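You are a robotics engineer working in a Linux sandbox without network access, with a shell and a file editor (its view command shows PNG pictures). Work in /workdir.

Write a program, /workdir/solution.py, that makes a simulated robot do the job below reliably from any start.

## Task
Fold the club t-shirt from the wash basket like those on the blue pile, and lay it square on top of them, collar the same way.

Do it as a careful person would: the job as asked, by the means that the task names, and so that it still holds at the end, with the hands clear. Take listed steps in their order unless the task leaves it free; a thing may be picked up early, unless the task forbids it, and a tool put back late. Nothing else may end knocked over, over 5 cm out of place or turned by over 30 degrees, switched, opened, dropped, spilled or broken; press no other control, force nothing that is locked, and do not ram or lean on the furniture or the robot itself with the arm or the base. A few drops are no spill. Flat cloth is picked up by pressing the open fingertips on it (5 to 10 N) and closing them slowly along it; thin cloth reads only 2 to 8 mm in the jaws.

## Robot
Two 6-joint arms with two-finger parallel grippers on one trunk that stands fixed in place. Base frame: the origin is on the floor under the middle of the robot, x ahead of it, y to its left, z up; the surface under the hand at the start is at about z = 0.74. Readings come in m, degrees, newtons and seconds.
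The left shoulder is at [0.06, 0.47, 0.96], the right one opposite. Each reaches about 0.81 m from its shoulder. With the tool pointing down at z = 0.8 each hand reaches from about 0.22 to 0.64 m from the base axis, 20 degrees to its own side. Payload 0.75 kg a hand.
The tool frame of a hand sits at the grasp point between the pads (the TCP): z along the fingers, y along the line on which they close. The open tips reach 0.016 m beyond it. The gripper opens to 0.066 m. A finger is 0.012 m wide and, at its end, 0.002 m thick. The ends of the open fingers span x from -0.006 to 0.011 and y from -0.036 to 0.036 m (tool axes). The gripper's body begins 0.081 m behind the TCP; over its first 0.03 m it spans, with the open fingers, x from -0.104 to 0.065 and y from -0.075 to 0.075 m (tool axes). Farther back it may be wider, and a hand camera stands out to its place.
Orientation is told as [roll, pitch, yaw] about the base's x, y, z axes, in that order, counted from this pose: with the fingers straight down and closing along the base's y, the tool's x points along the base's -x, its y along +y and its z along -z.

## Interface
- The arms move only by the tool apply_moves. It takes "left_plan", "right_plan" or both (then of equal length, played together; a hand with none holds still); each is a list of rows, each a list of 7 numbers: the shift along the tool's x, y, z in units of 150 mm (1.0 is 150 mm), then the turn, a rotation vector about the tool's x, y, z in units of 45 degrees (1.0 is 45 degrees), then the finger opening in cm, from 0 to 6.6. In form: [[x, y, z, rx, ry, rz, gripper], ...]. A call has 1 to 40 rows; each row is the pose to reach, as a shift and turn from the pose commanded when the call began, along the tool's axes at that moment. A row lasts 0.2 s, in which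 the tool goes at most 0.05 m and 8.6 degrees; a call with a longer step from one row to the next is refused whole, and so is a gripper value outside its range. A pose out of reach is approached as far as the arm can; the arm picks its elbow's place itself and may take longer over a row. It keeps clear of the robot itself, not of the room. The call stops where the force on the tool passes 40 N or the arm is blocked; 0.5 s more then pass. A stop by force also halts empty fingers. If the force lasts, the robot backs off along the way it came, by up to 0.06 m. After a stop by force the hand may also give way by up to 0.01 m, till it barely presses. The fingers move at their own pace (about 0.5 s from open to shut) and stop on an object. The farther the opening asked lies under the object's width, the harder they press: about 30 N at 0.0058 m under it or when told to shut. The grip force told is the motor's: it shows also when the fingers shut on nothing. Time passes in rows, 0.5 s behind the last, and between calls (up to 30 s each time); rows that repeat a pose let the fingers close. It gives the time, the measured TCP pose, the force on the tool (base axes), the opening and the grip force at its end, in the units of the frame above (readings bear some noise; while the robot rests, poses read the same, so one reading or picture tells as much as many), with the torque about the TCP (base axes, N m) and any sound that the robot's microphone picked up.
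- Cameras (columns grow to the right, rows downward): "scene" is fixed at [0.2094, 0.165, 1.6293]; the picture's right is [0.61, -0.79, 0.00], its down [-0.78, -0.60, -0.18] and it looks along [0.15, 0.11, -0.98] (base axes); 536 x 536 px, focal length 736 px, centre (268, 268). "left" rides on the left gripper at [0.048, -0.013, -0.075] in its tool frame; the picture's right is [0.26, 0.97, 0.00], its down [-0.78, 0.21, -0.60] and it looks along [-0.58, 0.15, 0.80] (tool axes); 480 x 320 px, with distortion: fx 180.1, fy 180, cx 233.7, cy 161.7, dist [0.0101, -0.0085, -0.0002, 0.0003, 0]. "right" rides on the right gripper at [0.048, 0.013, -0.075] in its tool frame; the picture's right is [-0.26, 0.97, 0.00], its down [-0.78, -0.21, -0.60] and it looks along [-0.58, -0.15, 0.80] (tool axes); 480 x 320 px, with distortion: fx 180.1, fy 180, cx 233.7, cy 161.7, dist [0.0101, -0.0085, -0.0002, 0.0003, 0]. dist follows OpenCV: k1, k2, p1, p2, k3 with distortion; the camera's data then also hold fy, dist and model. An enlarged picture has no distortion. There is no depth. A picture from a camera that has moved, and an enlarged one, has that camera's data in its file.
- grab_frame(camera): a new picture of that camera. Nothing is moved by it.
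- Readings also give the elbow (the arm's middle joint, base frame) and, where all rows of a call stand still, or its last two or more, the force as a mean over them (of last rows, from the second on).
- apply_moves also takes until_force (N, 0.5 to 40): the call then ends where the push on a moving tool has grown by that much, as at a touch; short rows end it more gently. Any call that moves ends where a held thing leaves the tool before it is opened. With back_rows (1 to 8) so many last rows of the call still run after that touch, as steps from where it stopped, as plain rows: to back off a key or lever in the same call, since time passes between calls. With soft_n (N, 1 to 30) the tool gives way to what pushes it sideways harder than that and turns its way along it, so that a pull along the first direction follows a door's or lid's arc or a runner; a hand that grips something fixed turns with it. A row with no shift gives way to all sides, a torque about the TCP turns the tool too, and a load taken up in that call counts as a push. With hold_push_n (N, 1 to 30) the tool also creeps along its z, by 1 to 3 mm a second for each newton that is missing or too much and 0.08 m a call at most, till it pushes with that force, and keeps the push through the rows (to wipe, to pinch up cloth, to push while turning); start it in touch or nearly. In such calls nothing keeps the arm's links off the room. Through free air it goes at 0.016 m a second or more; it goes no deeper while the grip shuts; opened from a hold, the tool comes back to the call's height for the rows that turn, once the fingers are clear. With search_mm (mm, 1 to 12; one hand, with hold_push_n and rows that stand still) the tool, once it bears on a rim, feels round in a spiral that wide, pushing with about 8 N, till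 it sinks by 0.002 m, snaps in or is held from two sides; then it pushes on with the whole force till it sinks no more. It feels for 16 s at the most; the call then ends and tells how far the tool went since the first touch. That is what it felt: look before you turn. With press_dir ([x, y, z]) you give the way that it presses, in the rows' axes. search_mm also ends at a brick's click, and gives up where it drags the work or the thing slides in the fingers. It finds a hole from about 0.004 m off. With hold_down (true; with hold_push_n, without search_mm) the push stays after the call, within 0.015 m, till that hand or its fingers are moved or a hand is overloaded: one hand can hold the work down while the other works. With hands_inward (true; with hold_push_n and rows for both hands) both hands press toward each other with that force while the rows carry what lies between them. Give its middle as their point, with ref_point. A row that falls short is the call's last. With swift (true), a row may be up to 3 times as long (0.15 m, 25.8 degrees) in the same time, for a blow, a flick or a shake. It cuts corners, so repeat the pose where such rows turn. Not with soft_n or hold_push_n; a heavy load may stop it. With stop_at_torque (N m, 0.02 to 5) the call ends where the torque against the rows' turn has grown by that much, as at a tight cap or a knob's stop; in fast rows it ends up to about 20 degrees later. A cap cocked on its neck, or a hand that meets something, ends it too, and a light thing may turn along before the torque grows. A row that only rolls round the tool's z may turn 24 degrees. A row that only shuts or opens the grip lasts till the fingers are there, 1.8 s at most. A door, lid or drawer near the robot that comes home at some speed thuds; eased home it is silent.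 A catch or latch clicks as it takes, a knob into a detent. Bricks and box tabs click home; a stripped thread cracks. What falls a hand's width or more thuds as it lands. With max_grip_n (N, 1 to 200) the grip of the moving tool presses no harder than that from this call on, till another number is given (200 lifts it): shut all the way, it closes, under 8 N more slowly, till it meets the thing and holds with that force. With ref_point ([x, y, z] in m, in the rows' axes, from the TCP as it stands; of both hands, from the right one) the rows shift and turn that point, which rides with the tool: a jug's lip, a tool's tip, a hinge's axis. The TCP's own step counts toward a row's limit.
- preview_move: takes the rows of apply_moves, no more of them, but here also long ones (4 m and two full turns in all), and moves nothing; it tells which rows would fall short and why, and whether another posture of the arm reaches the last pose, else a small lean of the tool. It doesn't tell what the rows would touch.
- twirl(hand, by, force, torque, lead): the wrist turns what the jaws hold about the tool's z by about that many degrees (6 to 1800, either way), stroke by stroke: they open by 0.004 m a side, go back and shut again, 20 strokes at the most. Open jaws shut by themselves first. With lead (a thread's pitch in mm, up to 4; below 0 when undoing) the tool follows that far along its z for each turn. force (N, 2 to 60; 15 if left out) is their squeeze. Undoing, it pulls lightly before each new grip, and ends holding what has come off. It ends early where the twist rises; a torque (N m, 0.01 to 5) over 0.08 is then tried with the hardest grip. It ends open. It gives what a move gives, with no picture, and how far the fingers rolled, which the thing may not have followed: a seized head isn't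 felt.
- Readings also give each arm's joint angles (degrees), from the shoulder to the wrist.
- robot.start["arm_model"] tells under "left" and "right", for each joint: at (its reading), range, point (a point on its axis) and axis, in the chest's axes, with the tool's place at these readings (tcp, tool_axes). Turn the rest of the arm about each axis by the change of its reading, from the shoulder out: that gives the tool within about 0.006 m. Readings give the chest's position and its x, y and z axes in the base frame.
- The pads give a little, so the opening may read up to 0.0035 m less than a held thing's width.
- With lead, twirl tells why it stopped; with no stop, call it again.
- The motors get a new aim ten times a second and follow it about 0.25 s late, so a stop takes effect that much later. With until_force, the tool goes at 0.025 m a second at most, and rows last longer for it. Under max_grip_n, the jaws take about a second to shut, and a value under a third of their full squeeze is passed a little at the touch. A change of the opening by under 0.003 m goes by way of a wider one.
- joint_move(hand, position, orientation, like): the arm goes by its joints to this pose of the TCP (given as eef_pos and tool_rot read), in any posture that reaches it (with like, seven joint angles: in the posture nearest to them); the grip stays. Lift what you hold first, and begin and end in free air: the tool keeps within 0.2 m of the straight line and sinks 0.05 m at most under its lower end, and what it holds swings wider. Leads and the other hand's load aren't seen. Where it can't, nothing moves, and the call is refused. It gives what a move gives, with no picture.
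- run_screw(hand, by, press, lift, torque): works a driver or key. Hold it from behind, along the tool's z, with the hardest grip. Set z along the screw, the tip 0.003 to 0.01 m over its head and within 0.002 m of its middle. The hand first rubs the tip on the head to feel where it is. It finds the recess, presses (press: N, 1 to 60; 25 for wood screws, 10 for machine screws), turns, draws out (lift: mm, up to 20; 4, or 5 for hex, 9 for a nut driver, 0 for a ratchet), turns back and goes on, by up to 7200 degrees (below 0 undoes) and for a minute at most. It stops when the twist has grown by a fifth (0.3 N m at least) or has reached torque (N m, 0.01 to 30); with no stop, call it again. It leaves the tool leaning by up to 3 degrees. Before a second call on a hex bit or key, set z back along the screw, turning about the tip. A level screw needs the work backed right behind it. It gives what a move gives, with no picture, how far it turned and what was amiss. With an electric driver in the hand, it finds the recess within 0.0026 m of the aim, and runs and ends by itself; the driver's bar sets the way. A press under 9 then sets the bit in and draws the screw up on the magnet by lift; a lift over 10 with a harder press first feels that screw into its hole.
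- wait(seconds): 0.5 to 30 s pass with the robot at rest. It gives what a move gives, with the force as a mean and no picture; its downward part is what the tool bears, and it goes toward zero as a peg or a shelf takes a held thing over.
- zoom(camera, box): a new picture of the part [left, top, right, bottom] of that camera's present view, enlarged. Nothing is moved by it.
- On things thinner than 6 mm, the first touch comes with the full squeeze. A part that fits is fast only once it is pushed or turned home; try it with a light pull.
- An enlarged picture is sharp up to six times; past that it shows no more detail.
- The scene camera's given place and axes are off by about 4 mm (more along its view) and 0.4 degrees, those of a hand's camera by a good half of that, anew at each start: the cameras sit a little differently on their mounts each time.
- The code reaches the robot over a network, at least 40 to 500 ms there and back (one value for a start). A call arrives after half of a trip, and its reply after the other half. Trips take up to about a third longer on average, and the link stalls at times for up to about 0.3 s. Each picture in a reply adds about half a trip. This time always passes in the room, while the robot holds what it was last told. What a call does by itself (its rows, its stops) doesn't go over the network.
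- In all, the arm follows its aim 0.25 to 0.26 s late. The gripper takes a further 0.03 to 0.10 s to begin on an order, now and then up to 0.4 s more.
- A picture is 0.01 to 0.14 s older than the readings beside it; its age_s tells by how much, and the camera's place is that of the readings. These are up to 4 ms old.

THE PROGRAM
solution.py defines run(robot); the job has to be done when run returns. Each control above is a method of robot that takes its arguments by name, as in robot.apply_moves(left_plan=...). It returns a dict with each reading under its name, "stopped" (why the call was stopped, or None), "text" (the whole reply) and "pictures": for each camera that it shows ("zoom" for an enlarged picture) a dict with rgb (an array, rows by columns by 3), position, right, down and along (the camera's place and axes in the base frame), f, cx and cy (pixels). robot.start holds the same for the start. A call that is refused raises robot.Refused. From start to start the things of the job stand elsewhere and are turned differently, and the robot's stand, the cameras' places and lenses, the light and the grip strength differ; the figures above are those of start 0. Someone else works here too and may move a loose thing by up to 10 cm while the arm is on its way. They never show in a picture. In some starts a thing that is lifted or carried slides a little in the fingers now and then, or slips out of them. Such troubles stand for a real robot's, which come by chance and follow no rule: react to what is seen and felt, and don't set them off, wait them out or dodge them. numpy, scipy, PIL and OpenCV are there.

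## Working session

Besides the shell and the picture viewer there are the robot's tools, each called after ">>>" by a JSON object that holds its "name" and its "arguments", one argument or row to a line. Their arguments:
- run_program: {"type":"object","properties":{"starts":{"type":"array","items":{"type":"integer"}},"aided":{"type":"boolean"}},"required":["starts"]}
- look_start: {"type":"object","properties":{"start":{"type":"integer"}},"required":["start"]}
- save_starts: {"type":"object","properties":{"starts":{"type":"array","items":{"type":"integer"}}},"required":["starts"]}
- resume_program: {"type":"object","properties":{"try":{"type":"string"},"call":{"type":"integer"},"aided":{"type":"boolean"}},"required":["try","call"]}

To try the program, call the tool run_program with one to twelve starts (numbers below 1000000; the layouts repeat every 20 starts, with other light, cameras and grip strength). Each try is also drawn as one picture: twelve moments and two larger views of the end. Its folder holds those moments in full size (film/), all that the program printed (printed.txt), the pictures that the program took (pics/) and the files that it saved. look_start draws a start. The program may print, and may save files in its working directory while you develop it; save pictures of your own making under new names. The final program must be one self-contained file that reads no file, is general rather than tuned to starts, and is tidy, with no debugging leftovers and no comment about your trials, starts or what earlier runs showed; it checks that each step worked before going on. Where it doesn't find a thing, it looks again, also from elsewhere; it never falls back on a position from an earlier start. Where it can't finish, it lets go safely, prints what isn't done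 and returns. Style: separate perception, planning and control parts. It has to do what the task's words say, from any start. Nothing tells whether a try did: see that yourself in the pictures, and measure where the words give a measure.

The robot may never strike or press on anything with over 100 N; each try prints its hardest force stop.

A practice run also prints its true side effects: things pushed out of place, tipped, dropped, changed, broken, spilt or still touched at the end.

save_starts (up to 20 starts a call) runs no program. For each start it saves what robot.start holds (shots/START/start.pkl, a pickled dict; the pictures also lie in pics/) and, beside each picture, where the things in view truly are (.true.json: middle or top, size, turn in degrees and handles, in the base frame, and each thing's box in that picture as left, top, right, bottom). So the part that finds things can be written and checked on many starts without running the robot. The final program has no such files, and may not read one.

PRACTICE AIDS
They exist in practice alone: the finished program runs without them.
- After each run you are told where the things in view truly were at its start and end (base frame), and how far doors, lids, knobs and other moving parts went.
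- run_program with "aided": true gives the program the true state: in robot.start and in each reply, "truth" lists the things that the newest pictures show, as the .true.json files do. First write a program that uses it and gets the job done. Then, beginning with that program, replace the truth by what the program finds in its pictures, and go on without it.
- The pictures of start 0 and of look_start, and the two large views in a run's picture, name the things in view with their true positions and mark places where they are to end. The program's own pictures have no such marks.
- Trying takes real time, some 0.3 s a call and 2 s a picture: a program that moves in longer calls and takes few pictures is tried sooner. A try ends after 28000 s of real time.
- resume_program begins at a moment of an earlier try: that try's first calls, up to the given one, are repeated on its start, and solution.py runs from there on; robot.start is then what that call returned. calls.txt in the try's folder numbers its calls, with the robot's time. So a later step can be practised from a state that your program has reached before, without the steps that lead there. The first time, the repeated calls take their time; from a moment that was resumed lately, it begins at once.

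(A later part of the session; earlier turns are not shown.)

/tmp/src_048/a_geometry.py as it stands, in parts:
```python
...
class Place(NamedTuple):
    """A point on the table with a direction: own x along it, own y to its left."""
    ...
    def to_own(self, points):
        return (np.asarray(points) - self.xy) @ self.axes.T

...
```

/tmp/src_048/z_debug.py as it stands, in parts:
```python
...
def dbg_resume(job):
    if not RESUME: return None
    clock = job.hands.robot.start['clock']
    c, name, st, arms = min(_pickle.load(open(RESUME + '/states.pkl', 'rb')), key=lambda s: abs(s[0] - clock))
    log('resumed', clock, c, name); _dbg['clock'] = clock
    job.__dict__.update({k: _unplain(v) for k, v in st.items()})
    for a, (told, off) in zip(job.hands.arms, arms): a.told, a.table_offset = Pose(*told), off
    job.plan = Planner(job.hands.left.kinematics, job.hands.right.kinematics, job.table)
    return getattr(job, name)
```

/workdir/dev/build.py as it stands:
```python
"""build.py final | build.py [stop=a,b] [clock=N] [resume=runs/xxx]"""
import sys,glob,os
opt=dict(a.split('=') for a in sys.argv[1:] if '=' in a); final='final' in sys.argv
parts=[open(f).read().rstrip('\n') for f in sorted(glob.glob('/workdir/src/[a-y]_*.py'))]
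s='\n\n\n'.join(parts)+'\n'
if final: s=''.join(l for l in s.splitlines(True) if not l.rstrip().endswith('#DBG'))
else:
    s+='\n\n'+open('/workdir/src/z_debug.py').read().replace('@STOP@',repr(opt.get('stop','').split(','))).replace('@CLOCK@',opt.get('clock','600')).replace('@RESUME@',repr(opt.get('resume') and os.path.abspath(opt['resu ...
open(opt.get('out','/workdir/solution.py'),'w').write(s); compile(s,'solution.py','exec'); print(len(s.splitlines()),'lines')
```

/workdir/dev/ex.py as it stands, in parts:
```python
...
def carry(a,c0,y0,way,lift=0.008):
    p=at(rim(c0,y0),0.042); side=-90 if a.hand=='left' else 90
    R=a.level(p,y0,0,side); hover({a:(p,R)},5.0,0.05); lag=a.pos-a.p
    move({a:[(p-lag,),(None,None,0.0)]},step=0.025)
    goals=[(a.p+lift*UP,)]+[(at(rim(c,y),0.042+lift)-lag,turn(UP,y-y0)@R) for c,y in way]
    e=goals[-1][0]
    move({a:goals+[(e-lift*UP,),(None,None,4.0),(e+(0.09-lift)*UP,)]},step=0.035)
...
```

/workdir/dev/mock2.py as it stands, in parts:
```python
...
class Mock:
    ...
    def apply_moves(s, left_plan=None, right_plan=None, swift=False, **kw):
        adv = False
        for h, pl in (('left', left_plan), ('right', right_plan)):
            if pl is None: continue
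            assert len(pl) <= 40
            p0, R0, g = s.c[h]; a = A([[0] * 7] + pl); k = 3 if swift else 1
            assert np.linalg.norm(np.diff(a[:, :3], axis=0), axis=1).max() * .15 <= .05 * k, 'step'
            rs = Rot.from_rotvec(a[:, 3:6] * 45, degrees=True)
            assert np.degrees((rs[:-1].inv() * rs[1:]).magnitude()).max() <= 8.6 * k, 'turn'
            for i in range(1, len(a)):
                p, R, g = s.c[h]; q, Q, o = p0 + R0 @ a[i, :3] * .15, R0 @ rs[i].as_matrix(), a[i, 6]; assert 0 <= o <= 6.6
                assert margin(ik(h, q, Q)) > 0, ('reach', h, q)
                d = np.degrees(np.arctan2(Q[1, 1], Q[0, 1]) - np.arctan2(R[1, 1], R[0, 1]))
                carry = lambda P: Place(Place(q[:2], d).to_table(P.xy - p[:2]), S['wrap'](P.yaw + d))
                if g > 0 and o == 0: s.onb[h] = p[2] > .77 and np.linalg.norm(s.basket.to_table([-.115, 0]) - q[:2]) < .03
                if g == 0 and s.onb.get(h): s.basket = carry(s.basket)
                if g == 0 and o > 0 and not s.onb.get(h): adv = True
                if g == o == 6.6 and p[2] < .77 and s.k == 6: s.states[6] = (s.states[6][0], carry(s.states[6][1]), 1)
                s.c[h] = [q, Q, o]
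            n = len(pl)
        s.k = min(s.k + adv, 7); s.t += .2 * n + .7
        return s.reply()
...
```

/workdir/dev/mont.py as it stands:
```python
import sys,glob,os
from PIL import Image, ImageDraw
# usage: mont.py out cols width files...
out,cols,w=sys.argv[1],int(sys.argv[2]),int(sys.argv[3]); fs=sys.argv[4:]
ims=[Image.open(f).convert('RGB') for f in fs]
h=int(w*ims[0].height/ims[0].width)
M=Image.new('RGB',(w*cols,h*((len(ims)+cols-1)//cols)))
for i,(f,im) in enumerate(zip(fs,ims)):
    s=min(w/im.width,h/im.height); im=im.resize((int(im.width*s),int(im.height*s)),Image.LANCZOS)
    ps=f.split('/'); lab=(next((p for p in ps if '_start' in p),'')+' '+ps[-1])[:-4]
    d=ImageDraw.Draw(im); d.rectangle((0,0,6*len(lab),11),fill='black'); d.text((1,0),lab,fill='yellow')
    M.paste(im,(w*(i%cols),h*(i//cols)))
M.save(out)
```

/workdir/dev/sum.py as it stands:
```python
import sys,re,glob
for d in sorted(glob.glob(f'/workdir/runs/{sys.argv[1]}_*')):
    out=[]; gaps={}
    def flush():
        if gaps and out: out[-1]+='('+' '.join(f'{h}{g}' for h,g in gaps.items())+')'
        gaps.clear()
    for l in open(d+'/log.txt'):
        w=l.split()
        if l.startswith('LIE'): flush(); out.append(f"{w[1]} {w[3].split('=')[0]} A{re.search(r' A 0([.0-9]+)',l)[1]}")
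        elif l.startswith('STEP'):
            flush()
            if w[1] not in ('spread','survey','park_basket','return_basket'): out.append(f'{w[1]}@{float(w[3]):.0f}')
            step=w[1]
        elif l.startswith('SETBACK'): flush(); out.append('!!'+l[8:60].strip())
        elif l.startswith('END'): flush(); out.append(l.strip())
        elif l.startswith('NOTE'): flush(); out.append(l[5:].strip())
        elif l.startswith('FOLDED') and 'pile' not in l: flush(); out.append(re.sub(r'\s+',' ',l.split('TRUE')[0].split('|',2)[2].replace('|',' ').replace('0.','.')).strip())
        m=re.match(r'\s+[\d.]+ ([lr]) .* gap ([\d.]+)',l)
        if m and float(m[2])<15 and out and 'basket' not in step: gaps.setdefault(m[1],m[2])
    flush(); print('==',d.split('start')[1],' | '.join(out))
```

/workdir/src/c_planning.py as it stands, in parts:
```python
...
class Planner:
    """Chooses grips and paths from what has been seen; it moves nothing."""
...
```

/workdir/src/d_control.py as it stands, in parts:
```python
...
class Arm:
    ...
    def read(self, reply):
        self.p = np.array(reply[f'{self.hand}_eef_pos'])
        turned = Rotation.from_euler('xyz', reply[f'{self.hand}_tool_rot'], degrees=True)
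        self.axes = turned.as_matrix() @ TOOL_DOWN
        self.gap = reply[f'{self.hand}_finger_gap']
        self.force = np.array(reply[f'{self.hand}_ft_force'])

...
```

```bash
cd /workdir && cat src/b_perception.py
```

```text
# =============================================================================
# Perception
# =============================================================================

CLOTH_BLUE = 0.125
BASKET_SIZE = np.array([0.23, 0.25])
BASKET_HEIGHT = 0.06

# Outlines of the two fingers in the right hand's camera, as slopes of rays, by opening in cm.
FINGER_OUTLINES = {
    3.4: np.array([
        [(-2, 0.06), (-0.69, 0.06), (-0.23, -0.19), (-0.18, -0.11), (-0.35, 1), (-2, 1)],
        [(2, -0.34), (0.76, -0.29), (0.12, -0.29), (0.13, -0.20), (0.60, 1), (2, 1)]]),
    6.6: np.array([
        [(-2, 0.42), (-0.88, 0.18), (-0.33, -0.14), (-0.28, -0.08), (-0.46, 1), (-2, 1)],
        [(2, -0.28), (0.92, -0.30), (0.31, -0.31), (0.32, -0.20), (0.98, 1), (2, 1)]]),
}


@dataclass
class Table:
    """Where the table's edges are; None for one that has not been seen yet."""
    near: float = None
    left: float = None
    far: float = None
    right: float = None


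# For each edge: the axis it bounds, and which way along that axis the table lies.
TABLE_SIDES = {'near': (0, 1), 'left': (1, -1), 'far': (0, -1), 'right': (1, 1)}


class Patch:
    """A rectangle of the table plane in square cells; arrays over it are indexed [x, y]."""

    def __init__(self, low, high, cell):
        self.low, self.cell = np.array(low, float), cell
        ticks = [np.arange(a, b, cell) for a, b in zip(low, high)]
        self.xy = np.stack(np.meshgrid(*ticks, indexing='ij'), -1)

    @classmethod
    def around(cls, xy, radius, cell):
        return cls(xy - radius, xy + radius + cell / 2, cell)

    def sample(self, image, xy, beyond=0.0):
        index = np.moveaxis((np.atleast_2d(xy) - self.low) / self.cell, -1, 0)
        return ndimage.map_coordinates(np.asarray(image, np.float32), index, order=1, cval=beyond)

    def disc(self, radius):
        size = 2 * round(radius / self.cell) + 1
        return cv2.getStructuringElement(cv2.MORPH_ELLIPSE, (size, size))

    def morph(self, mask, operation, radius):
        return cv2.morphologyEx(mask.astype(np.uint8), operation, self.disc(radius)) > 0

    def blur(self, image, sigma):
        return cv2.GaussianBlur(np.asarray(image, np.float32), (0, 0), sigma / self.cell)


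def blueness(colour):
    return (colour[..., 2] - colour[..., 0]) / (colour[..., 2] + colour[..., 0] + 0.2)


def redness(colour):
    return (colour[..., 0] - colour[..., 1]) / (colour[..., 0] + colour[..., 1] + 0.2)


class View:
    """A picture and its camera. Colours are scaled so that the bare table is white."""

    def __init__(self, picture, hand=None, opening=None):
        self.position = np.array(picture['position'], float)
        self.axes = np.column_stack([picture[k] for k in ('right', 'down', 'along')])
        self.focal = np.array([picture['f'], picture.get('fy', picture['f'])])
        self.centre = np.array([picture['cx'], picture['cy']]) - 0.5
        self.radial = np.array(picture.get('dist', (0, 0))[:2])
        rgb = np.asarray(picture['rgb'], np.float32)
        self.free = self._past_fingers(rgb.shape[:2], hand, opening)
        plain = rgb[(self.free > 0) & (rgb[..., 2] < 1.15 * rgb[..., 0] + 5)]
        if len(plain) < 200:
            raise Setback('a camera is covered')
        self.colour = rgb / plain[plain[:, 2] >= np.percentile(plain[:, 2], 80)].mean(0)
        self.correction = np.eye(3)

    def _past_fingers(self, shape, hand, opening):
        free = np.full(shape, 255, np.uint8)
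        if hand is None:
            return free
        (narrow, inner), (wide, outer) = FINGER_OUTLINES.items()
        outlines = inner + (outer - inner) * (opening - narrow) / (wide - narrow)
        for outline in outlines * [1 if hand == 'right' else -1, 1]:
            cv2.fillPoly(free, [np.int32(self.centre + self.focal * outline)], 0)
        return cv2.erode(free, np.ones((round(0.11 * self.focal[0]),) * 2, np.uint8))

    def pixels(self, xy, height=0.0):
        points = np.concatenate([xy, np.full(xy.shape[:-1] + (1,), TABLE_Z + height)], -1)
        rays = (points - self.position) @ (self.correction @ self.axes)
        slopes = rays[..., :2] / np.maximum(rays[..., 2:], 1e-3)
        square = np.minimum(np.sum(slopes ** 2, -1, keepdims=True), 3.5)
        slopes = slopes * (1 + square * (self.radial[0] + square * self.radial[1]))
        return np.clip(self.centre + self.focal * slopes, -9999, 9999).astype(np.float32)

    def top(self, patch, height=0.0):
        """The patch as seen from above at that height: its colours, and where it is in sight."""
        pixels = self.pixels(patch.xy, height)
        colour = cv2.remap(self.colour, pixels, None, cv2.INTER_LINEAR,
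                           borderMode=cv2.BORDER_REPLICATE)
        return colour, cv2.remap(self.free, pixels, None, cv2.INTER_LINEAR) == 255

    def box_around(self, xy):
        """A box of the picture's own shape that holds these table points with room to spare."""
        pixels, frame = self.pixels(xy), np.array(self.free.shape[::-1])
        size = frame * min(1, np.max((np.ptp(pixels, axis=0) + 24) / frame))
        low = np.clip((pixels.min(0) + pixels.max(0) - size) / 2, 0, frame - size)
        return [int(value) for value in (*low, *(low + size))]


def edge_points(view, side, low, high):
    """Points along the table's edge on that side, sought between `low` and `high`."""
    axis, inward = TABLE_SIDES[side]
    corners = np.array([[0.1, -1.3], [0.95, 0.6]])
    corners[:, axis] = low, high
    patch = Patch(*corners, 0.004)
    colour, seen = view.top(patch)
    blue = blueness(colour) > 1.5 * CLOTH_BLUE
    seen &= ~np.roll(blue, -10 * inward, axis) if side == 'right' else ~blue
    light = patch.blur(colour[..., 0], 0.004)
    step = inward * (np.roll(light, -2, axis) - np.roll(light, 2, axis))
    step *= patch.morph(seen, cv2.MORPH_ERODE, 0.016) & (np.roll(light, -4 * inward, axis) > 0.55)
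    step, xy = np.moveaxis(step, axis, 0)[4:-4], np.moveaxis(patch.xy, axis, 0)[4:-4]
    rows, columns = np.indices(step.shape)
    lines = []
    for slope in np.arange(-0.16, 0.161, 0.008):
        sheared = rows + np.round(slope * (columns - columns.mean())).astype(int)
        votes = np.clip(step[sheared % len(step), columns], 0, 0.25).sum(1)
        lines.append((votes.max(), sheared[votes.argmax()]))
    line = max(lines, key=lambda entry: entry[0])[1]
    band = np.clip(line + np.arange(-3, 4)[:, None], 0, len(step) - 1), columns[:7]
    strength = step[band].max(0)
    weight = np.maximum(step[band] - 0.5 * strength, 0)[..., None] + 1e-9
    points = ((weight * xy[band]).sum(0) / weight.sum(0))[strength > 0.12]
    return points if len(points) >= 18 else points[:0]


def find_table(view):
    """The near and left edges of the table in the fixed camera's view."""
    near, left = edge_points(view, 'near', 0.05, 0.45), edge_points(view, 'left', -0.2, 0.7)
    if not len(near) or not len(left):
        raise Setback("the table's edges are not in sight")
    return Table(near=np.median(near[:, 0]), left=np.median(left[:, 1]))


def register(view, table):
    """Turn a hand camera's axes so that the table's edges run true, and note new edges."""
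    unknown = {'far': (table.near + 0.4, table.near + 0.8),
               'right': (table.left - 1.5, table.left - 1.0)}
    edges = {}
    for side in TABLE_SIDES:
        known = getattr(table, side)
        bounds = unknown[side] if known is None else (known - 0.15, known + 0.15)
        points = edge_points(view, side, *bounds)
        if len(points) > (60 if known is None else 0):
            edges[side] = np.array([at(xy, 0) for xy in points]) - view.position
    if len(edges.get('near', ())) < 40 or len(edges) < 2:
        raise Setback("the table's edges are not in sight")
    if any(len(edges.get(end, ())) > 30 and getattr(table, end) is not None for end in ('left', 'right')):
        edges.pop('far', None)

    def levels(rotation, side):
        rays = edges[side] @ cv2.Rodrigues(rotation)[0].T
        axis = TABLE_SIDES[side][0]
        return view.position[axis] + rays[:, axis] * (TABLE_Z - view.position[2]) / rays[:, 2]

    def misfit(rotation):
        parts = [0.03 * rotation]
        for side in edges:
            level, known = levels(rotation, side), getattr(table, side)
            parts.append(level - (level.mean() if known is None or side == 'far' else known))
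        return np.concatenate(parts)

    rotation = least_squares(misfit, np.zeros(3), loss='soft_l1', f_scale=0.002).x
    rotation = least_squares(misfit, rotation, loss='cauchy', f_scale=0.004).x
    view.correction = cv2.Rodrigues(rotation)[0]
    log('register', np.degrees(rotation).round(1), {s: (len(edges[s]), round(float(np.median(levels(rotation, s))), 3), round(float(np.std(levels(rotation, s))), 3)) for s in edges})  #DBG
    for side in edges:
        if getattr(table, side) is None:
            setattr(table, side, np.median(levels(rotation, side)))
    return view


def basket_rim():
    """Points along the middle of the basket's rim, in the basket's own axes."""
    radius = 0.028
    core = BASKET_SIZE / 2 - radius
    outer = np.array([heading(a) for a in range(0, 360, 4)])
    outer /= np.abs(outer / (core + radius)).max(1, keepdims=True)
    inner = np.clip(outer, -core, core)
    return inner + radius * unit(outer - inner)


def find_basket(view, near_xy, within=0.13):
    """The basket's place from its bright rim. Its own x points away from the robot."""
    patch = Patch.around(np.asarray(near_xy), within + 0.171, 0.003)
    colour, seen = view.top(patch, BASKET_HEIGHT)
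    light = patch.blur(colour[..., 1] + colour[..., 2], 0.002) / 2
    ridge = cv2.morphologyEx(light, cv2.MORPH_TOPHAT, patch.disc(0.012))
    ridge = np.minimum(ridge / 0.1, 1) * seen * (light > 0.55) * (blueness(colour) < CLOTH_BLUE)
    ridge, rim, fits = patch.blur(ridge, 0.002), basket_rim(), []
    for yaw in range(-46, 47, 2):
        stamp = np.zeros((115, 115), np.float32)
        cells = np.round(Place(np.zeros(2), yaw).to_table(rim) / patch.cell).astype(int) + 57
        stamp[tuple(cells.T)] = 1 / len(rim)
        scores = cv2.matchTemplate(ridge, stamp, cv2.TM_CCORR)
        i, j = np.unravel_index(scores.argmax(), scores.shape)
        fits.append((scores[i, j], Place(patch.xy[i + 57, j + 57], yaw)))
    score, place = max(fits, key=lambda fit: fit[0])
    log('basket', round(float(score), 2), place)  #DBG
    return place if score > 0.25 else None


class Outline(NamedTuple):
    """Points along the edge of a shape, with the directions that point out of it."""
    points: np.ndarray
    normals: np.ndarray

    @classmethod
    def of_polygon(cls, corners, spacing=0.008):
        """The corners go round anticlockwise."""
        ring = np.vstack([corners, corners[:1]])
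        run = np.concatenate([[0], np.cumsum(length(np.diff(ring, axis=0)))])
        marks = np.linspace(0, run[-1], round(run[-1] / spacing), endpoint=False)
        points = np.column_stack([np.interp(marks, run, column) for column in ring.T])
        along = unit(np.roll(points, -1, 0) - np.roll(points, 1, 0))
        return cls(points, along[:, ::-1] * [1, -1])

    def part(self, keep):
        return Outline(self.points[keep], self.normals[keep])

    def placed(self, place):
        return Outline(place.to_table(self.points), self.normals @ place.axes)

    def mirrored(self, line, where=True):
        flip = np.reshape(where, (-1, 1))
        return Outline(np.where(flip, line.mirror(self.points), self.points),
                       np.where(flip, Place(np.zeros(2), line.yaw).mirror(self.normals), self.normals))


# The cut of the shirt. Its own origin is the neck, and x runs from the hem to the collar.
HALF_SHIRT = np.array([
    (0.0, 0.0), (0.003, 0.03), (0.013, 0.051), (-0.002, 0.066), (-0.029, 0.135), (-0.058, 0.19),
    (-0.097, 0.244), (-0.182, 0.196), (-0.171, 0.158), (-0.37, 0.154), (-0.422, 0.159)])
SHIRT_CORNERS = np.vstack([HALF_SHIRT, HALF_SHIRT[:0:-1] * [1, -1]])
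SHIRT = Outline.of_polygon(SHIRT_CORNERS)
HEM_X, HEM_Y = HALF_SHIRT[-1]
CUFF = HALF_SHIRT[6]
COLLAR_X = HALF_SHIRT[:, 0].max()
EMBLEM = np.array([-0.098, 0.0])


def folded_outline(long, wide):
    """The outline of a shirt folded to that size, collar showing."""
    top = HALF_SHIRT[:7]
    shoulder = (np.interp(wide / 2, top[:, 1], top[:, 0]), wide / 2)
    half = np.vstack([top[top[:, 1] < wide / 2], shoulder, (COLLAR_X - long, wide / 2)])
    return Outline.of_polygon(np.vstack([half, half[:0:-1] * [1, -1]]))


class Cover:
    """Where cloth, bare table and the red of the emblem show on a patch.

    For a thing of some thickness the cloth is its footprint.
    """

    def __init__(self, view, patch, thickness):
        self.patch, self.thickness = patch, thickness
        self.cloth = np.ones(patch.xy.shape[:2], bool)
        self.bare = ~self.cloth
        for height in (0.004, thickness):
            colour, self.seen = view.top(patch, height)
            self.dye = np.clip(blueness(colour) / (2 * CLOTH_BLUE), 0, 1)
            self.red = patch.morph(self.seen & (redness(colour) > 0.25), cv2.MORPH_OPEN, 0.003)
            dyed = patch.morph(self.seen & (self.dye > 0.5), cv2.MORPH_OPEN, 0.003) | self.red
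            printed = patch.morph(self.red, cv2.MORPH_DILATE, 0.04)
            dyed |= printed & patch.morph(dyed, cv2.MORPH_CLOSE, 0.03)
            dyed = ndimage.binary_fill_holes(dyed)
            self.dark = patch.morph(~dyed & (colour[..., 0] < 0.3), cv2.MORPH_OPEN, 0.006)
            self.cloth &= dyed
            self.bare |= self.seen & ~dyed


class Edge:
    """The seen edge of a piece of cloth, onto which outlines can be fitted."""

    def __init__(self, points, normals):
        self.points, self.normals = points, normals
        self._tree = cKDTree(np.hstack([points, 0.02 * normals]))

    def gaps(self, outline):
        """How far each point of the outline is from a like-facing bit of edge, and from which."""
        return self._tree.query(np.hstack([outline.points, 0.02 * outline.normals]))

    def agreement(self, outline, tolerance=0.01):
        return np.exp(-0.5 * (self.gaps(outline)[0] / tolerance) ** 2)

    def snap(self, outline, place, reaches=(0.025, 0.02, 0.015, 0.012, 0.012, 0.012)):
        """The place near the given one at which the outline lies best on the edge."""
        for reach in reaches:
            placed = outline.placed(place)
            gaps, nearest = self.gaps(placed)
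            weight = 1 / (1 + (gaps / reach) ** 2) ** 2
            points, normals = placed.points, self.normals[nearest]
            pivot = weight @ points / weight.sum()
            swing = np.sum((points - pivot) * normals[:, ::-1] * [1, -1], 1)
            design = np.column_stack([normals, swing / 0.1])
            errors = np.sum((self.points[nearest] - points) * normals, 1)
            step = np.linalg.solve(design.T * weight @ design + 0.2 * np.eye(3),
                                   design.T * weight @ errors)
            motion = Place(pivot + step[:2], np.degrees(step[2] / 0.1))
            place = Place(motion.to_table(place.xy - pivot), wrap(place.yaw + motion.yaw))
        return place

    def candidates(self, outline, count=30):
        """Places at which much of the outline runs along the edge."""
        ballot, found = Patch.around(self.points.mean(0), 0.5, 0.01), []
        size = len(ballot.xy)
        for yaw in range(-180, 180, 5):
            turned = outline.placed(Place(np.zeros(2), yaw))
            own, seen = np.nonzero(turned.normals @ self.normals.T > 0.95)
            origins = self.points[seen] - turned.points[own]
            cells = np.round((origins - ballot.low) / ballot.cell).astype(int)
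            cells = cells[((cells >= 0) & (cells < size)).all(1)]
            votes = np.bincount(cells @ [size, 1], minlength=size * size).reshape(size, size)
            votes = ballot.blur(votes, 0.011)
            for _ in range(2):
                i, j = np.unravel_index(votes.argmax(), votes.shape)
                found.append((votes[i, j], Place(ballot.xy[i, j], yaw)))
                votes[max(i - 4, 0):i + 5, max(j - 4, 0):j + 5] = 0
        found.sort(key=lambda entry: -entry[0])
        return [self.snap(outline, place) for _, place in found[:count]]


class Cloth:
    """One piece of cloth as it lies on the table."""

    def __init__(self, cover, mask):
        self.cover, patch = cover, cover.patch
        self.cells = patch.xy[mask]
        self.centre = self.cells.mean(0)
        self.area = len(self.cells) * patch.cell ** 2
        print_cells = patch.xy[cover.red & mask]
        self.emblem_area = len(print_cells) * patch.cell ** 2
        self.emblem = print_cells.mean(0) if self.emblem_area > 3e-4 else None
        rings = cv2.findContours(mask.astype(np.uint8), cv2.RETR_EXTERNAL, cv2.CHAIN_APPROX_NONE)[0]
        ring = patch.low + patch.cell * max(rings, key=len)[:, 0, ::-1]
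        edge = Outline.of_polygon(ndimage.gaussian_filter1d(ring, 1.2, axis=0, mode='wrap'), 0.004)
        edge = Outline(edge.points + edge.normals * patch.cell / 2, edge.normals)
        in_sight = patch.sample(cover.bare | mask, edge.points + 0.006 * edge.normals) > 0.5
        self.hidden_edge = 0.004 * np.sum(~in_sight)
        self.edge = Edge(*(edge.part(in_sight) if in_sight.sum() > 20 else edge))
        self._distances = patch.cell * cv2.distanceTransform(np.uint8(~mask), cv2.DIST_L2, 5)

    def distance(self, xy):
        return self.cover.patch.sample(self._distances, xy, beyond=1.0)

    def creases(self):
        """Long straight stretches of the edge that run along the table; the cloth is on their left."""
        hull = cv2.convexHull(self.edge.points.astype(np.float32))
        corners = cv2.approxPolyDP(hull, 0.018, True)[:, 0]
        for start, end in zip(corners, np.roll(corners, -1, 0)):
            if abs(end[1] - start[1]) > 0.22:
                stretch = np.linspace([0, 0], [length(end - start), 0], 40)
                yield self.edge.snap(Outline(stretch, np.tile([0, -1], (40, 1))),
                                     Place(start, bearing(end - start)))

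    def tip(self, direction, near=None, within=0.07):
        """The point of the edge that stands out farthest that way, if need be near a given point."""
        points = self.edge.points
        if near is not None:
            distance = length(points - near)
            points = points[distance <= max(within, distance.min())]
        return points[np.argmax(points @ direction)]

    def corners(self, direction):
        """The corners of the cloth, sharp ones that stand out that way first."""
        def merit(tip):
            fullness = np.sum(length(self.cells - tip) < 0.045) * (self.cover.patch.cell / 0.045) ** 2 / np.pi
            return tip @ direction - 2.5 * max(fullness - 0.3, 0)

        corners = []
        for tip in sorted((self.tip(heading(a)) for a in range(0, 360, 15)), key=merit, reverse=True):
            if all(length(tip - other) > 0.05 for other in corners):
                corners.append(tip)
        return corners

    def inward(self, tip):
        """The direction from a tip into the cloth behind it."""
        return unit(self.cells[length(self.cells - tip) < 0.06].mean(0) - tip)

    def behind(self, tip):
        """Where to pinch to get hold of a tip."""
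        return tip + 0.025 * self.inward(tip)


def find_cloths(view, table, thickness, besides=None):
    """The pieces of cloth on the table, the largest first, leaving out the folded `besides`."""
    right = table.left - 1.1 if table.right is None else table.right + 0.015
    patch = Patch((table.near - 0.08, right), (table.near + 0.64, table.left + 0.08), 0.002)
    cover = Cover(view, patch, thickness)
    wanted = cover.cloth if besides is None else cover.cloth & ~besides.holds(patch.xy, 0.012)
    labels, _ = ndimage.label(wanted)
    areas = np.bincount(labels.ravel())[1:] * patch.cell ** 2
    return [Cloth(cover, labels == k + 1) for k in np.argsort(-areas) if areas[k] > 0.009]


def shift_seen(view, cloth, xy):
    """Where a close view has the cloth round a point, less where the map has it; and the misfit."""
    close = Cover(view, Patch.around(xy, 0.1, 0.002), cloth.cover.thickness)
    weight = np.exp(-0.5 * (length(close.patch.xy - xy) / 0.045) ** 2) * (close.seen & ~close.dark)
    weight = np.float32(weight / max(weight.sum(), 1))
    wide = Patch.around(xy, 0.13, 0.002)
    mapped = wide.blur(cloth.cover.patch.sample(cloth.cover.dye, wide.xy), 0.002)
    dye = close.patch.blur(close.dye, 0.003)
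    misfit = (cv2.matchTemplate(mapped ** 2, weight, cv2.TM_CCORR) + np.sum(weight * dye ** 2)
              - 2 * cv2.matchTemplate(mapped, weight * dye, cv2.TM_CCORR))
    shifts = -Patch.around(np.zeros(2), 0.03, 0.002).xy
    best = np.unravel_index(np.argmin(misfit + 15 * length(shifts) ** 2), misfit.shape)
    show('close', view, Patch.around(xy, 0.1, 0.001), None, [cloth.edge.points + shifts[best]], [xy, xy + shifts[best]], f'{shifts[best]} {misfit[best]:.3f}', cloth.cover.thickness)  #DBG
    return shifts[best], misfit[best]


def depth_in_shirt(own_points):
    ring = SHIRT_CORNERS.astype(np.float32)
    return np.array([cv2.pointPolygonTest(ring, tuple(p), True) for p in np.atleast_2d(own_points).tolist()])


class Lie:
    """A reading of the cloth as the flat shirt, with what is beyond a crease folded over or under."""

    def __init__(self, cloth, place, crease):
        if crease.to_own(place.to_table([HEM_X / 3, 0]))[1] < 0:
            place = Place(crease.mirror(place.xy), wrap(2 * crease.yaw - place.yaw))
        self.cloth, self.place, self.crease = cloth, place, crease
        flat = SHIRT.placed(place)
        self.beyond = crease.to_own(flat.points)[:, 1] < 0
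        outline = flat.mirrored(crease, self.beyond)
        self.agreement = cloth.edge.agreement(outline, 0.012)
        cut = Outline(cloth.edge.points, cloth.edge.normals).part(crease.to_own(cloth.edge.points)[:, 1] > 0.02)
        explained = Edge(*outline).agreement(cut, 0.013).mean()
        missing = np.clip(cloth.distance(outline.points) / 0.04 - 0.25, 0, 1).mean()
        cells = cloth.cells[::197]
        self.spill = np.mean(np.maximum(depth_in_shirt(place.to_own(cells)),
                                        depth_in_shirt(place.to_own(crease.mirror(cells)))) < -0.015)
        self.face_up = cloth.emblem is not None and length(cloth.emblem - self.where(EMBLEM)) < 0.045
        self.score = explained - missing - self.spill - 0.03 * heading(place.yaw)[1]
        if cloth.emblem_area > 1e-3:
            self.score += 0.1 if self.face_up else -0.2
        self.outline, self.parts = outline, (explained, missing)  #DBG

    def where(self, own, place=None):
        """Where a point of the shirt lies."""
        xy = (place or self.place).to_table(own)
        return xy if self.crease.to_own(xy)[1] > 0 else self.crease.mirror(xy)

    def _is_free(self, own, margin):
        """Whether the part on the other side of the crease leaves this point of the shirt alone."""
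        return depth_in_shirt(self.place.to_own(self.crease.mirror(self.place.to_table(own))))[0] < -margin

    def _corner(self, own, inner, within):
        """Where to pinch the corner of the cloth that stands for this corner of the shirt."""
        xy = self.where(own)
        tip = self.cloth.tip(unit(xy - self.where(inner)), xy, within + 0.015)
        return self.cloth.behind(tip) if length(tip - xy) < within else None

    def hem_corner(self, side):
        own = np.array([HEM_X, side * HEM_Y])
        if self._is_free(own, 0.0) or self.crease.to_own(self.where(own))[1] < 0.06:
            return self._corner(own, own + [0.05, -0.03 * side], 0.075)
        return None

    def free_cuff(self, side):
        own = CUFF * [1, side]
        if self._is_free(own, 0.0) and self.crease.to_own(self.where(own))[1] > 0.04:
            return self._corner(own, own - [0, 0.04 * side], 0.04)
        return None

    def free_shoulder(self, side):
        own = np.array([-0.042, 0.115 * side])
        if not self._is_free(own, 0.008):
            return None
        xy = self.where(own, self.top)
        rim = self.cloth.edge.points[length(self.cloth.edge.points - self.where(own + [0.03, 0])).argmin()]
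        inward = self.cloth.inward(rim)
        return xy + (0.021 - (xy - rim) @ inward) * inward if length(rim - xy) < 0.06 else None

    def folded(self, side):
        """What share of that side's edge lies close by the crease or beyond it."""
        points = self.place.to_table(SHIRT.points[SHIRT.points[:, 1] * side > 0.1])
        return np.mean(self.crease.to_own(points)[:, 1] < 0.03)

    def _fitted(self, keep, reach):
        keep = keep & ~self.beyond
        return self.cloth.edge.snap(SHIRT.part(keep), self.place, (reach,) * 4) if keep.sum() > 15 else self.place

    @property
    def top(self):
        """The shirt's place as its collar and shoulders have it."""
        x, y = SHIRT.points.T
        return self._fitted((x > -0.06) & (np.abs(y) < 0.17), 0.01)

    def bottom(self, side):
        """The shirt's place as the hem corner of that side has it."""
        x, y = SHIRT.points.T
        return self._fitted((x < -0.28) & (y * side > 0), 0.015)

    def shows(self, x_range, y_range):
        """How well the stretch of the shirt's edge within these own coordinates is seen."""
        x, y = SHIRT.points.T
        keep = (min(x_range) <= x) & (x <= max(x_range)) & (min(y_range) <= y) & (y <= max(y_range))
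        return self.agreement[keep].mean()

    def collar(self):
        return self.shows((-0.02, 0.02), (-0.06, 0.06))

    def shoulder(self, side):
        return self.shows((-0.06, 0.02), (0.055 * side, 0.15 * side))

    def sleeve(self, side):
        return self.shows((-0.19, 0), (0.16 * side, 0.3 * side))

    def flank(self, side):
        return self.shows((-0.41, -0.25), (0.14 * side, 0.2 * side))

    def hem(self, side):
        return self.shows((-0.45, -0.418), (0, 0.155 * side))


def read_lie(cloth):
    """The best reading of the cloth, with no crease or with one along a straight edge."""
    nowhere = Place(cloth.centre - [0, 2], 0.0)
    lies = [Lie(cloth, place, nowhere) for place in cloth.edge.candidates(SHIRT)]
    for crease in cloth.creases():
        crease = crease.shifted(0, -0.004)
        cut = Outline(cloth.edge.points, cloth.edge.normals).part(crease.to_own(cloth.edge.points)[:, 1] > 0.02)
        unfolded = Edge(*np.hstack([cut, cut.mirrored(crease)]))
        lies += [Lie(cloth, place, crease) for place in unfolded.candidates(SHIRT, 60)]
    return max(lies, key=lambda lie: lie.score)


class Folded:
    """A shirt that is folded to a rectangle: its middle, its size, and how neat it is."""

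    def __init__(self, cloth, yaw=None):
        self.cloth = cloth
        sides = cv2.minAreaRect(cloth.cells[::7].astype(np.float32))[1]
        if yaw is not None:
            sides = np.ptp(Place(cloth.centre, yaw).to_own(cloth.edge.points), axis=0)
        outline = folded_outline(max(sides), min(min(sides) - 0.01, 0.3))
        places = [p for p in cloth.edge.candidates(outline) if yaw is None or abs(wrap(p.yaw - yaw)) < 45]
        place = max(places, key=lambda p: cloth.edge.agreement(outline.placed(p)).mean(),
                    default=Place(cloth.centre, yaw))
        for _ in range(2):
            self._measure(place)
            outline = folded_outline(self.long, min(self.wide, 0.3))
            place = cloth.edge.snap(outline, self.neck, reaches=(0.03,) * 4)
        self._measure(place)
        ring = self.neck.to_table(outline.points).astype(np.float32)
        depths = [cv2.pointPolygonTest(ring, tuple(p), True) for p in cloth.edge.points.tolist()]
        self.bulge, self.dent = -min(depths), max(depths)
        self.emblem = None if cloth.emblem is None else self.neck.to_own(cloth.emblem) - EMBLEM
        self.ring = ring  #DBG

    def _measure(self, place):
        points = place.to_own(self.cloth.edge.points)
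        normals = self.cloth.edge.normals @ place.axes.T

        def side(direction):
            facing = normals @ direction
            return np.median(points[facing >= min(0.85, facing.max())] @ direction)

        top, bottom = points[:, 0].max(), -side([-1, 0])
        left, right = side([0, 1]), -side([0, -1])
        self.long, self.wide = max(top - bottom, 0.1), max(left - right, 0.05)
        self.place = place.shifted((top + bottom) / 2, (left + right) / 2)
        self.neck = self.place.shifted(self.long / 2 - COLLAR_X)

    def holds(self, xy, margin=0.0):
        half = np.array([self.long, self.wide]) / 2 + margin
        return (np.abs(self.place.to_own(xy)) <= half).all(-1)
```

```bash
cd /workdir && python3 - <<'EOF'
import re
p='dev/mock2.py'; s=open(p).read()
s=s.replace("""                if g == o == 6.6 and p[2] < .77 and s.k == 6: s.states[6] = (s.states[6][0], carry(s.states[6][1]), 1)
""","""                if g == o == 6.6 and p[2] < .78:
                    own = s.states[6][1].to_own(p[:2])
                    if s.k == 6 and -.23 < own[0] < 0 and abs(own[1]) < .09: s.states[6] = (s.states[6][0], carry(s.states[6][1]), 1)
                    own = s.pile.to_own(q[:2])
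                    if -.23 < own[0] < 0 and abs(own[1]) < .107:
                        s.pile = Place(s.pile.xy + [q[0] - p[0], -np.sign(own[1]) * (.107 - abs(own[1]))], s.pile.yaw); s.states[7] = (s.states[7][0], s.pile, 1)
""")
open(p,'w').write(s)
p='src/z_debug.py'; s=open(p).read()
s=s.replace("""    job.plan = Planner(""","""    if getattr(job, 'pile_home', None) is None: job.pile_home = job.pile.place
    job.plan = Planner(""")
open(p,'w').write(s)
EOF
python3 dev/build.py && time python3 -W ignore dev/mock2.py 12 0 3 1
```

```text
1636 lines
fetch_pile: [ 0.44 -1.1   0.76] is out of reach
fetch_pile: [ 0.44 -1.1   0.76] is out of reach
fetch_pile: [ 0.44 -1.1   0.76] is out of reach
fetch_pile: [ 0.44 -1.1   0.76] is out of reach
fetch_pile: [ 0.44 -1.1   0.76] is out of reach
fetch_pile: [ 0.44 -1.1   0.76] is out of reach
fetch_pile: [ 0.44 -1.1   0.76] is out of reach
fetch_pile: [ 0.44 -1.1   0.76] is out of reach
fetch_pile: [ 0.44 -1.1   0.76] is out of reach
12 state 6 time 160 basket [ 0.274 -0.489]
0 state 7 time 256 basket [0.001 0.001]
spread: the shirt is not in sight
spread: the shirt is not in sight
spread: the shirt is not in sight
spread: the shirt is not in sight
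spread: the shirt is not in sight
spread: the shirt is not in sight
spread: the shirt is not in sight
spread: the shirt is not in sight
spread: the shirt is not in sight
3 state 7 time 218 basket [ 0.218 -0.521]
1 state 7 time 256 basket [0.001 0.   ]
real	0m51.718s
user	0m50.751s
sys	0m2.414s
```

```bash
cd /workdir && python3 dev/sum.py 048 | head -120; cat dev/build.py
```

```text
== 140 DRAG -0.15 A.044(r2.7) | !!stopped in row 17 (right hand): the arm was blocked;(r2.7) | DRAG -0.16 A.048(r3.8) | ENDS 0.14 A.046(r6.1 l3.8) | DRAG 0.08 A.037(r2.7) | ENDS 0.22 A.054(r3.4 l2.3) | SIDE-1 0.85 A.079(r3.4 l3.8) | DRAG 0.22 A.045(r4.6) | DRAG 0.33 A.053(r0.0) | !!a pinch came up empty(r0.0) | ENDS 0.35 A.053(r4.9 l3.4) | SIDE-1 0.66 A.067(r1.9 l3.4) | SIDE+1 0.56 A.109(r2.3 l1.9) | FOLD 0.85 A.117(r4.2 l4.6) | halve@355 | L .415 W .170 b .023 d .016 em [.008 .016](l4.9 r4.9) | turn_packet@376 | L .237 W .209 b .015 d .017 em [.006 .025]
== 142 DRAG -0.26 A.046(r4.2) | ENDS 0.32 A.043(r6.2 l8.3) | DRAG 0.53 A.070(r4.6) | ENDS 0.20 A.049(r3.2 l6.2) | SIDE+1 1.06 A.092(r4.1 l3.8) | FOLD 0.90 A.115(r3.6 l4.1) | halve@199 | L .429 W .174 b .010 d .010 em [-.001 .003](l4.9 r4.9) | turn_packet@219 | L .231 W .209 b .007 d .014 em [-.004 .005] | launch@253 | L .230 W .209 b .009 d .016 em [.006 .002] | stack@270 | L .228 W .206 b .012 d .017 em [.01 .001](r2.7) | check@286 | L .261 W .184 b .018 d .020 em [-.011 -.02 ] | END 289.0
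== 143 DRAG -0.32 A.042(r4.7) | ENDS 0.44 A.066(r3.2 l3.2) | SIDE+1 1.06 A.090(r3.2 l3.6) | FOLD 1.04 A.121(r3.8 l4.9) | halve@139 | L .426 W .186 b .010 d .010 em [-.003 .01 ](l6.3 r6.7) | turn_packet@162 | L .222 W .212 b .008 d .015 em [-.005 .011] | launch@207 | L .214 W .213 b .010 d .030 em [.011 .008] | stack@226 | L .210 W .201 b .011 d .017 em [.013 .009](r3.4) | check@244 | L .245 W .178 b .028 d .016 em [-.028 .003] | END 246.4
== 144 DRAG 0.17 A.045(r3.0) | ENDS 0.36 A.060(r3.5 l3.8) | SIDE+1 1.07 A.098(r3.8 l3.0) | SIDE+1 0.64 A.123(r4.9 l4.1) | FOLD 1.07 A.115(r3.2 l3.0) | halve@193 | L .430 W .176 b .012 d .014 em [-.002 .02 ](l5.1 r6.2) | turn_packet@214 | L .245 W .197 b .014 d .017 em [-.01 .027] | launch@262 | L .246 W .208 b .015 d .026 em [.003 .026] | stack@280 | L .239 W .207 b .013 d .027 em [.01 .024](r8.4) | check@302 | L .238 W .188 b .021 d .015 em [-.001 .015] | END 304.2
== 148 DRAG -0.30 A.046(r4.4) | ENDS 0.29 A.054(r4.0 l3.3) | !!a pose was out of reach(l3.3 r3.5) | SIDE+1 1.07 A.098(r6.4 l4.0) | FOLD 1.01 A.117(r4.0 l4.4) | halve@161 | L .435 W .182 b .007 d .012 em [-.004 .01 ](l6.6 r7.3) | turn_packet@184 | L .227 W .205 b .007 d .011 em [-.005 .013] | launch@232 | L .225 W .204 b .008 d .011 em [.006 .009] | stack@249 | L .220 W .202 b .008 d .014 em [.011 .009](r6.8) | check@270 | L .218 W .199 b .016 d .015 em [-.004 .01 ] | END 271.9
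== 150 DRAG -0.33 A.046(r3.1) | ENDS 0.41 A.053(r3.9 l4.2) | SIDE+1 1.05 A.090(r3.6 l3.6) | FOLD 1.03 A.122(r3.4 l3.9) | halve@151 | L .435 W .202 b .018 d .015 em [-.01 .01](l7.3 r6.8) | turn_packet@180 | L .239 W .237 b .012 d .020 em [-.01 .017] | launch@227 | L .240 W .246 b .012 d .025 em [-.005 .018] | stack@244 | L .237 W .240 b .012 d .023 em [-.004 .019](r4.4) | check@262 | L .237 W .199 b .017 d .023 em [-.001 .012] | END 263.9
"""build.py final | build.py [stop=a,b] [clock=N] [resume=runs/xxx]"""
import sys,glob,os
opt=dict(a.split('=') for a in sys.argv[1:] if '=' in a); final='final' in sys.argv
parts=[open(f).read().rstrip('\n') for f in sorted(glob.glob('/workdir/src/[a-y]_*.py'))]
s='\n\n\n'.join(parts)+'\n'
if final: s=''.join(l for l in s.splitlines(True) if not l.rstrip().endswith('#DBG'))
else:
    s+='\n\n'+open('/workdir/src/z_debug.py').read().replace('@STOP@',repr(opt.get('stop','').split(','))).replace('@CLOCK@',opt.get('clock','600')).replace('@RESUME@',repr(opt.get('resume') and os.path.abspath(opt['resume'])))
open(opt.get('out','/workdir/solution.py'),'w').write(s); compile(s,'solution.py','exec'); print(len(s.splitlines()),'lines')
```

```bash
cd /workdir && ls runs/048_start143 | head -80; f=""; for s in 142 143 144 148 150; do f="$f $(ls runs/048_start$s/d*_strip.png | head -1) $(ls runs/048_start$s/d*_packet.png | head -1) $(ls runs/048_start$s/d*_packet.png | tail -1) $(ls runs/048_start$s/d*.png | tail -1)"; done; python3 dev/mont.py /tmp/m.png 4 400 $f
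```

```text
calls.txt
d001_pile.pkl
d001_pile.png
d002_basket.png
d003_lie.pkl
d003_lie.png
d004_close.png
d005_lie.pkl
d005_lie.png
d006_close.png
d007_close.png
d008_lie.pkl
d008_lie.png
d009_close.png
d010_close.png
d011_lie.pkl
d011_lie.png
d012_close.png
d013_close.png
d014_strip.pkl
d014_strip.png
d015_close.png
d016_close.png
d017_packet.pkl
d017_packet.png
d018_basket.png
d019_basket.png
d020_basket.png
d021_pile.pkl
d021_pile.png
d022_packet.pkl
d022_packet.png
d023_packet.pkl
d023_packet.png
d024_close.png
d025_top.pkl
d025_top.png
film
film.png
log.txt
pics
printed.txt
solution.py
states.pkl
```

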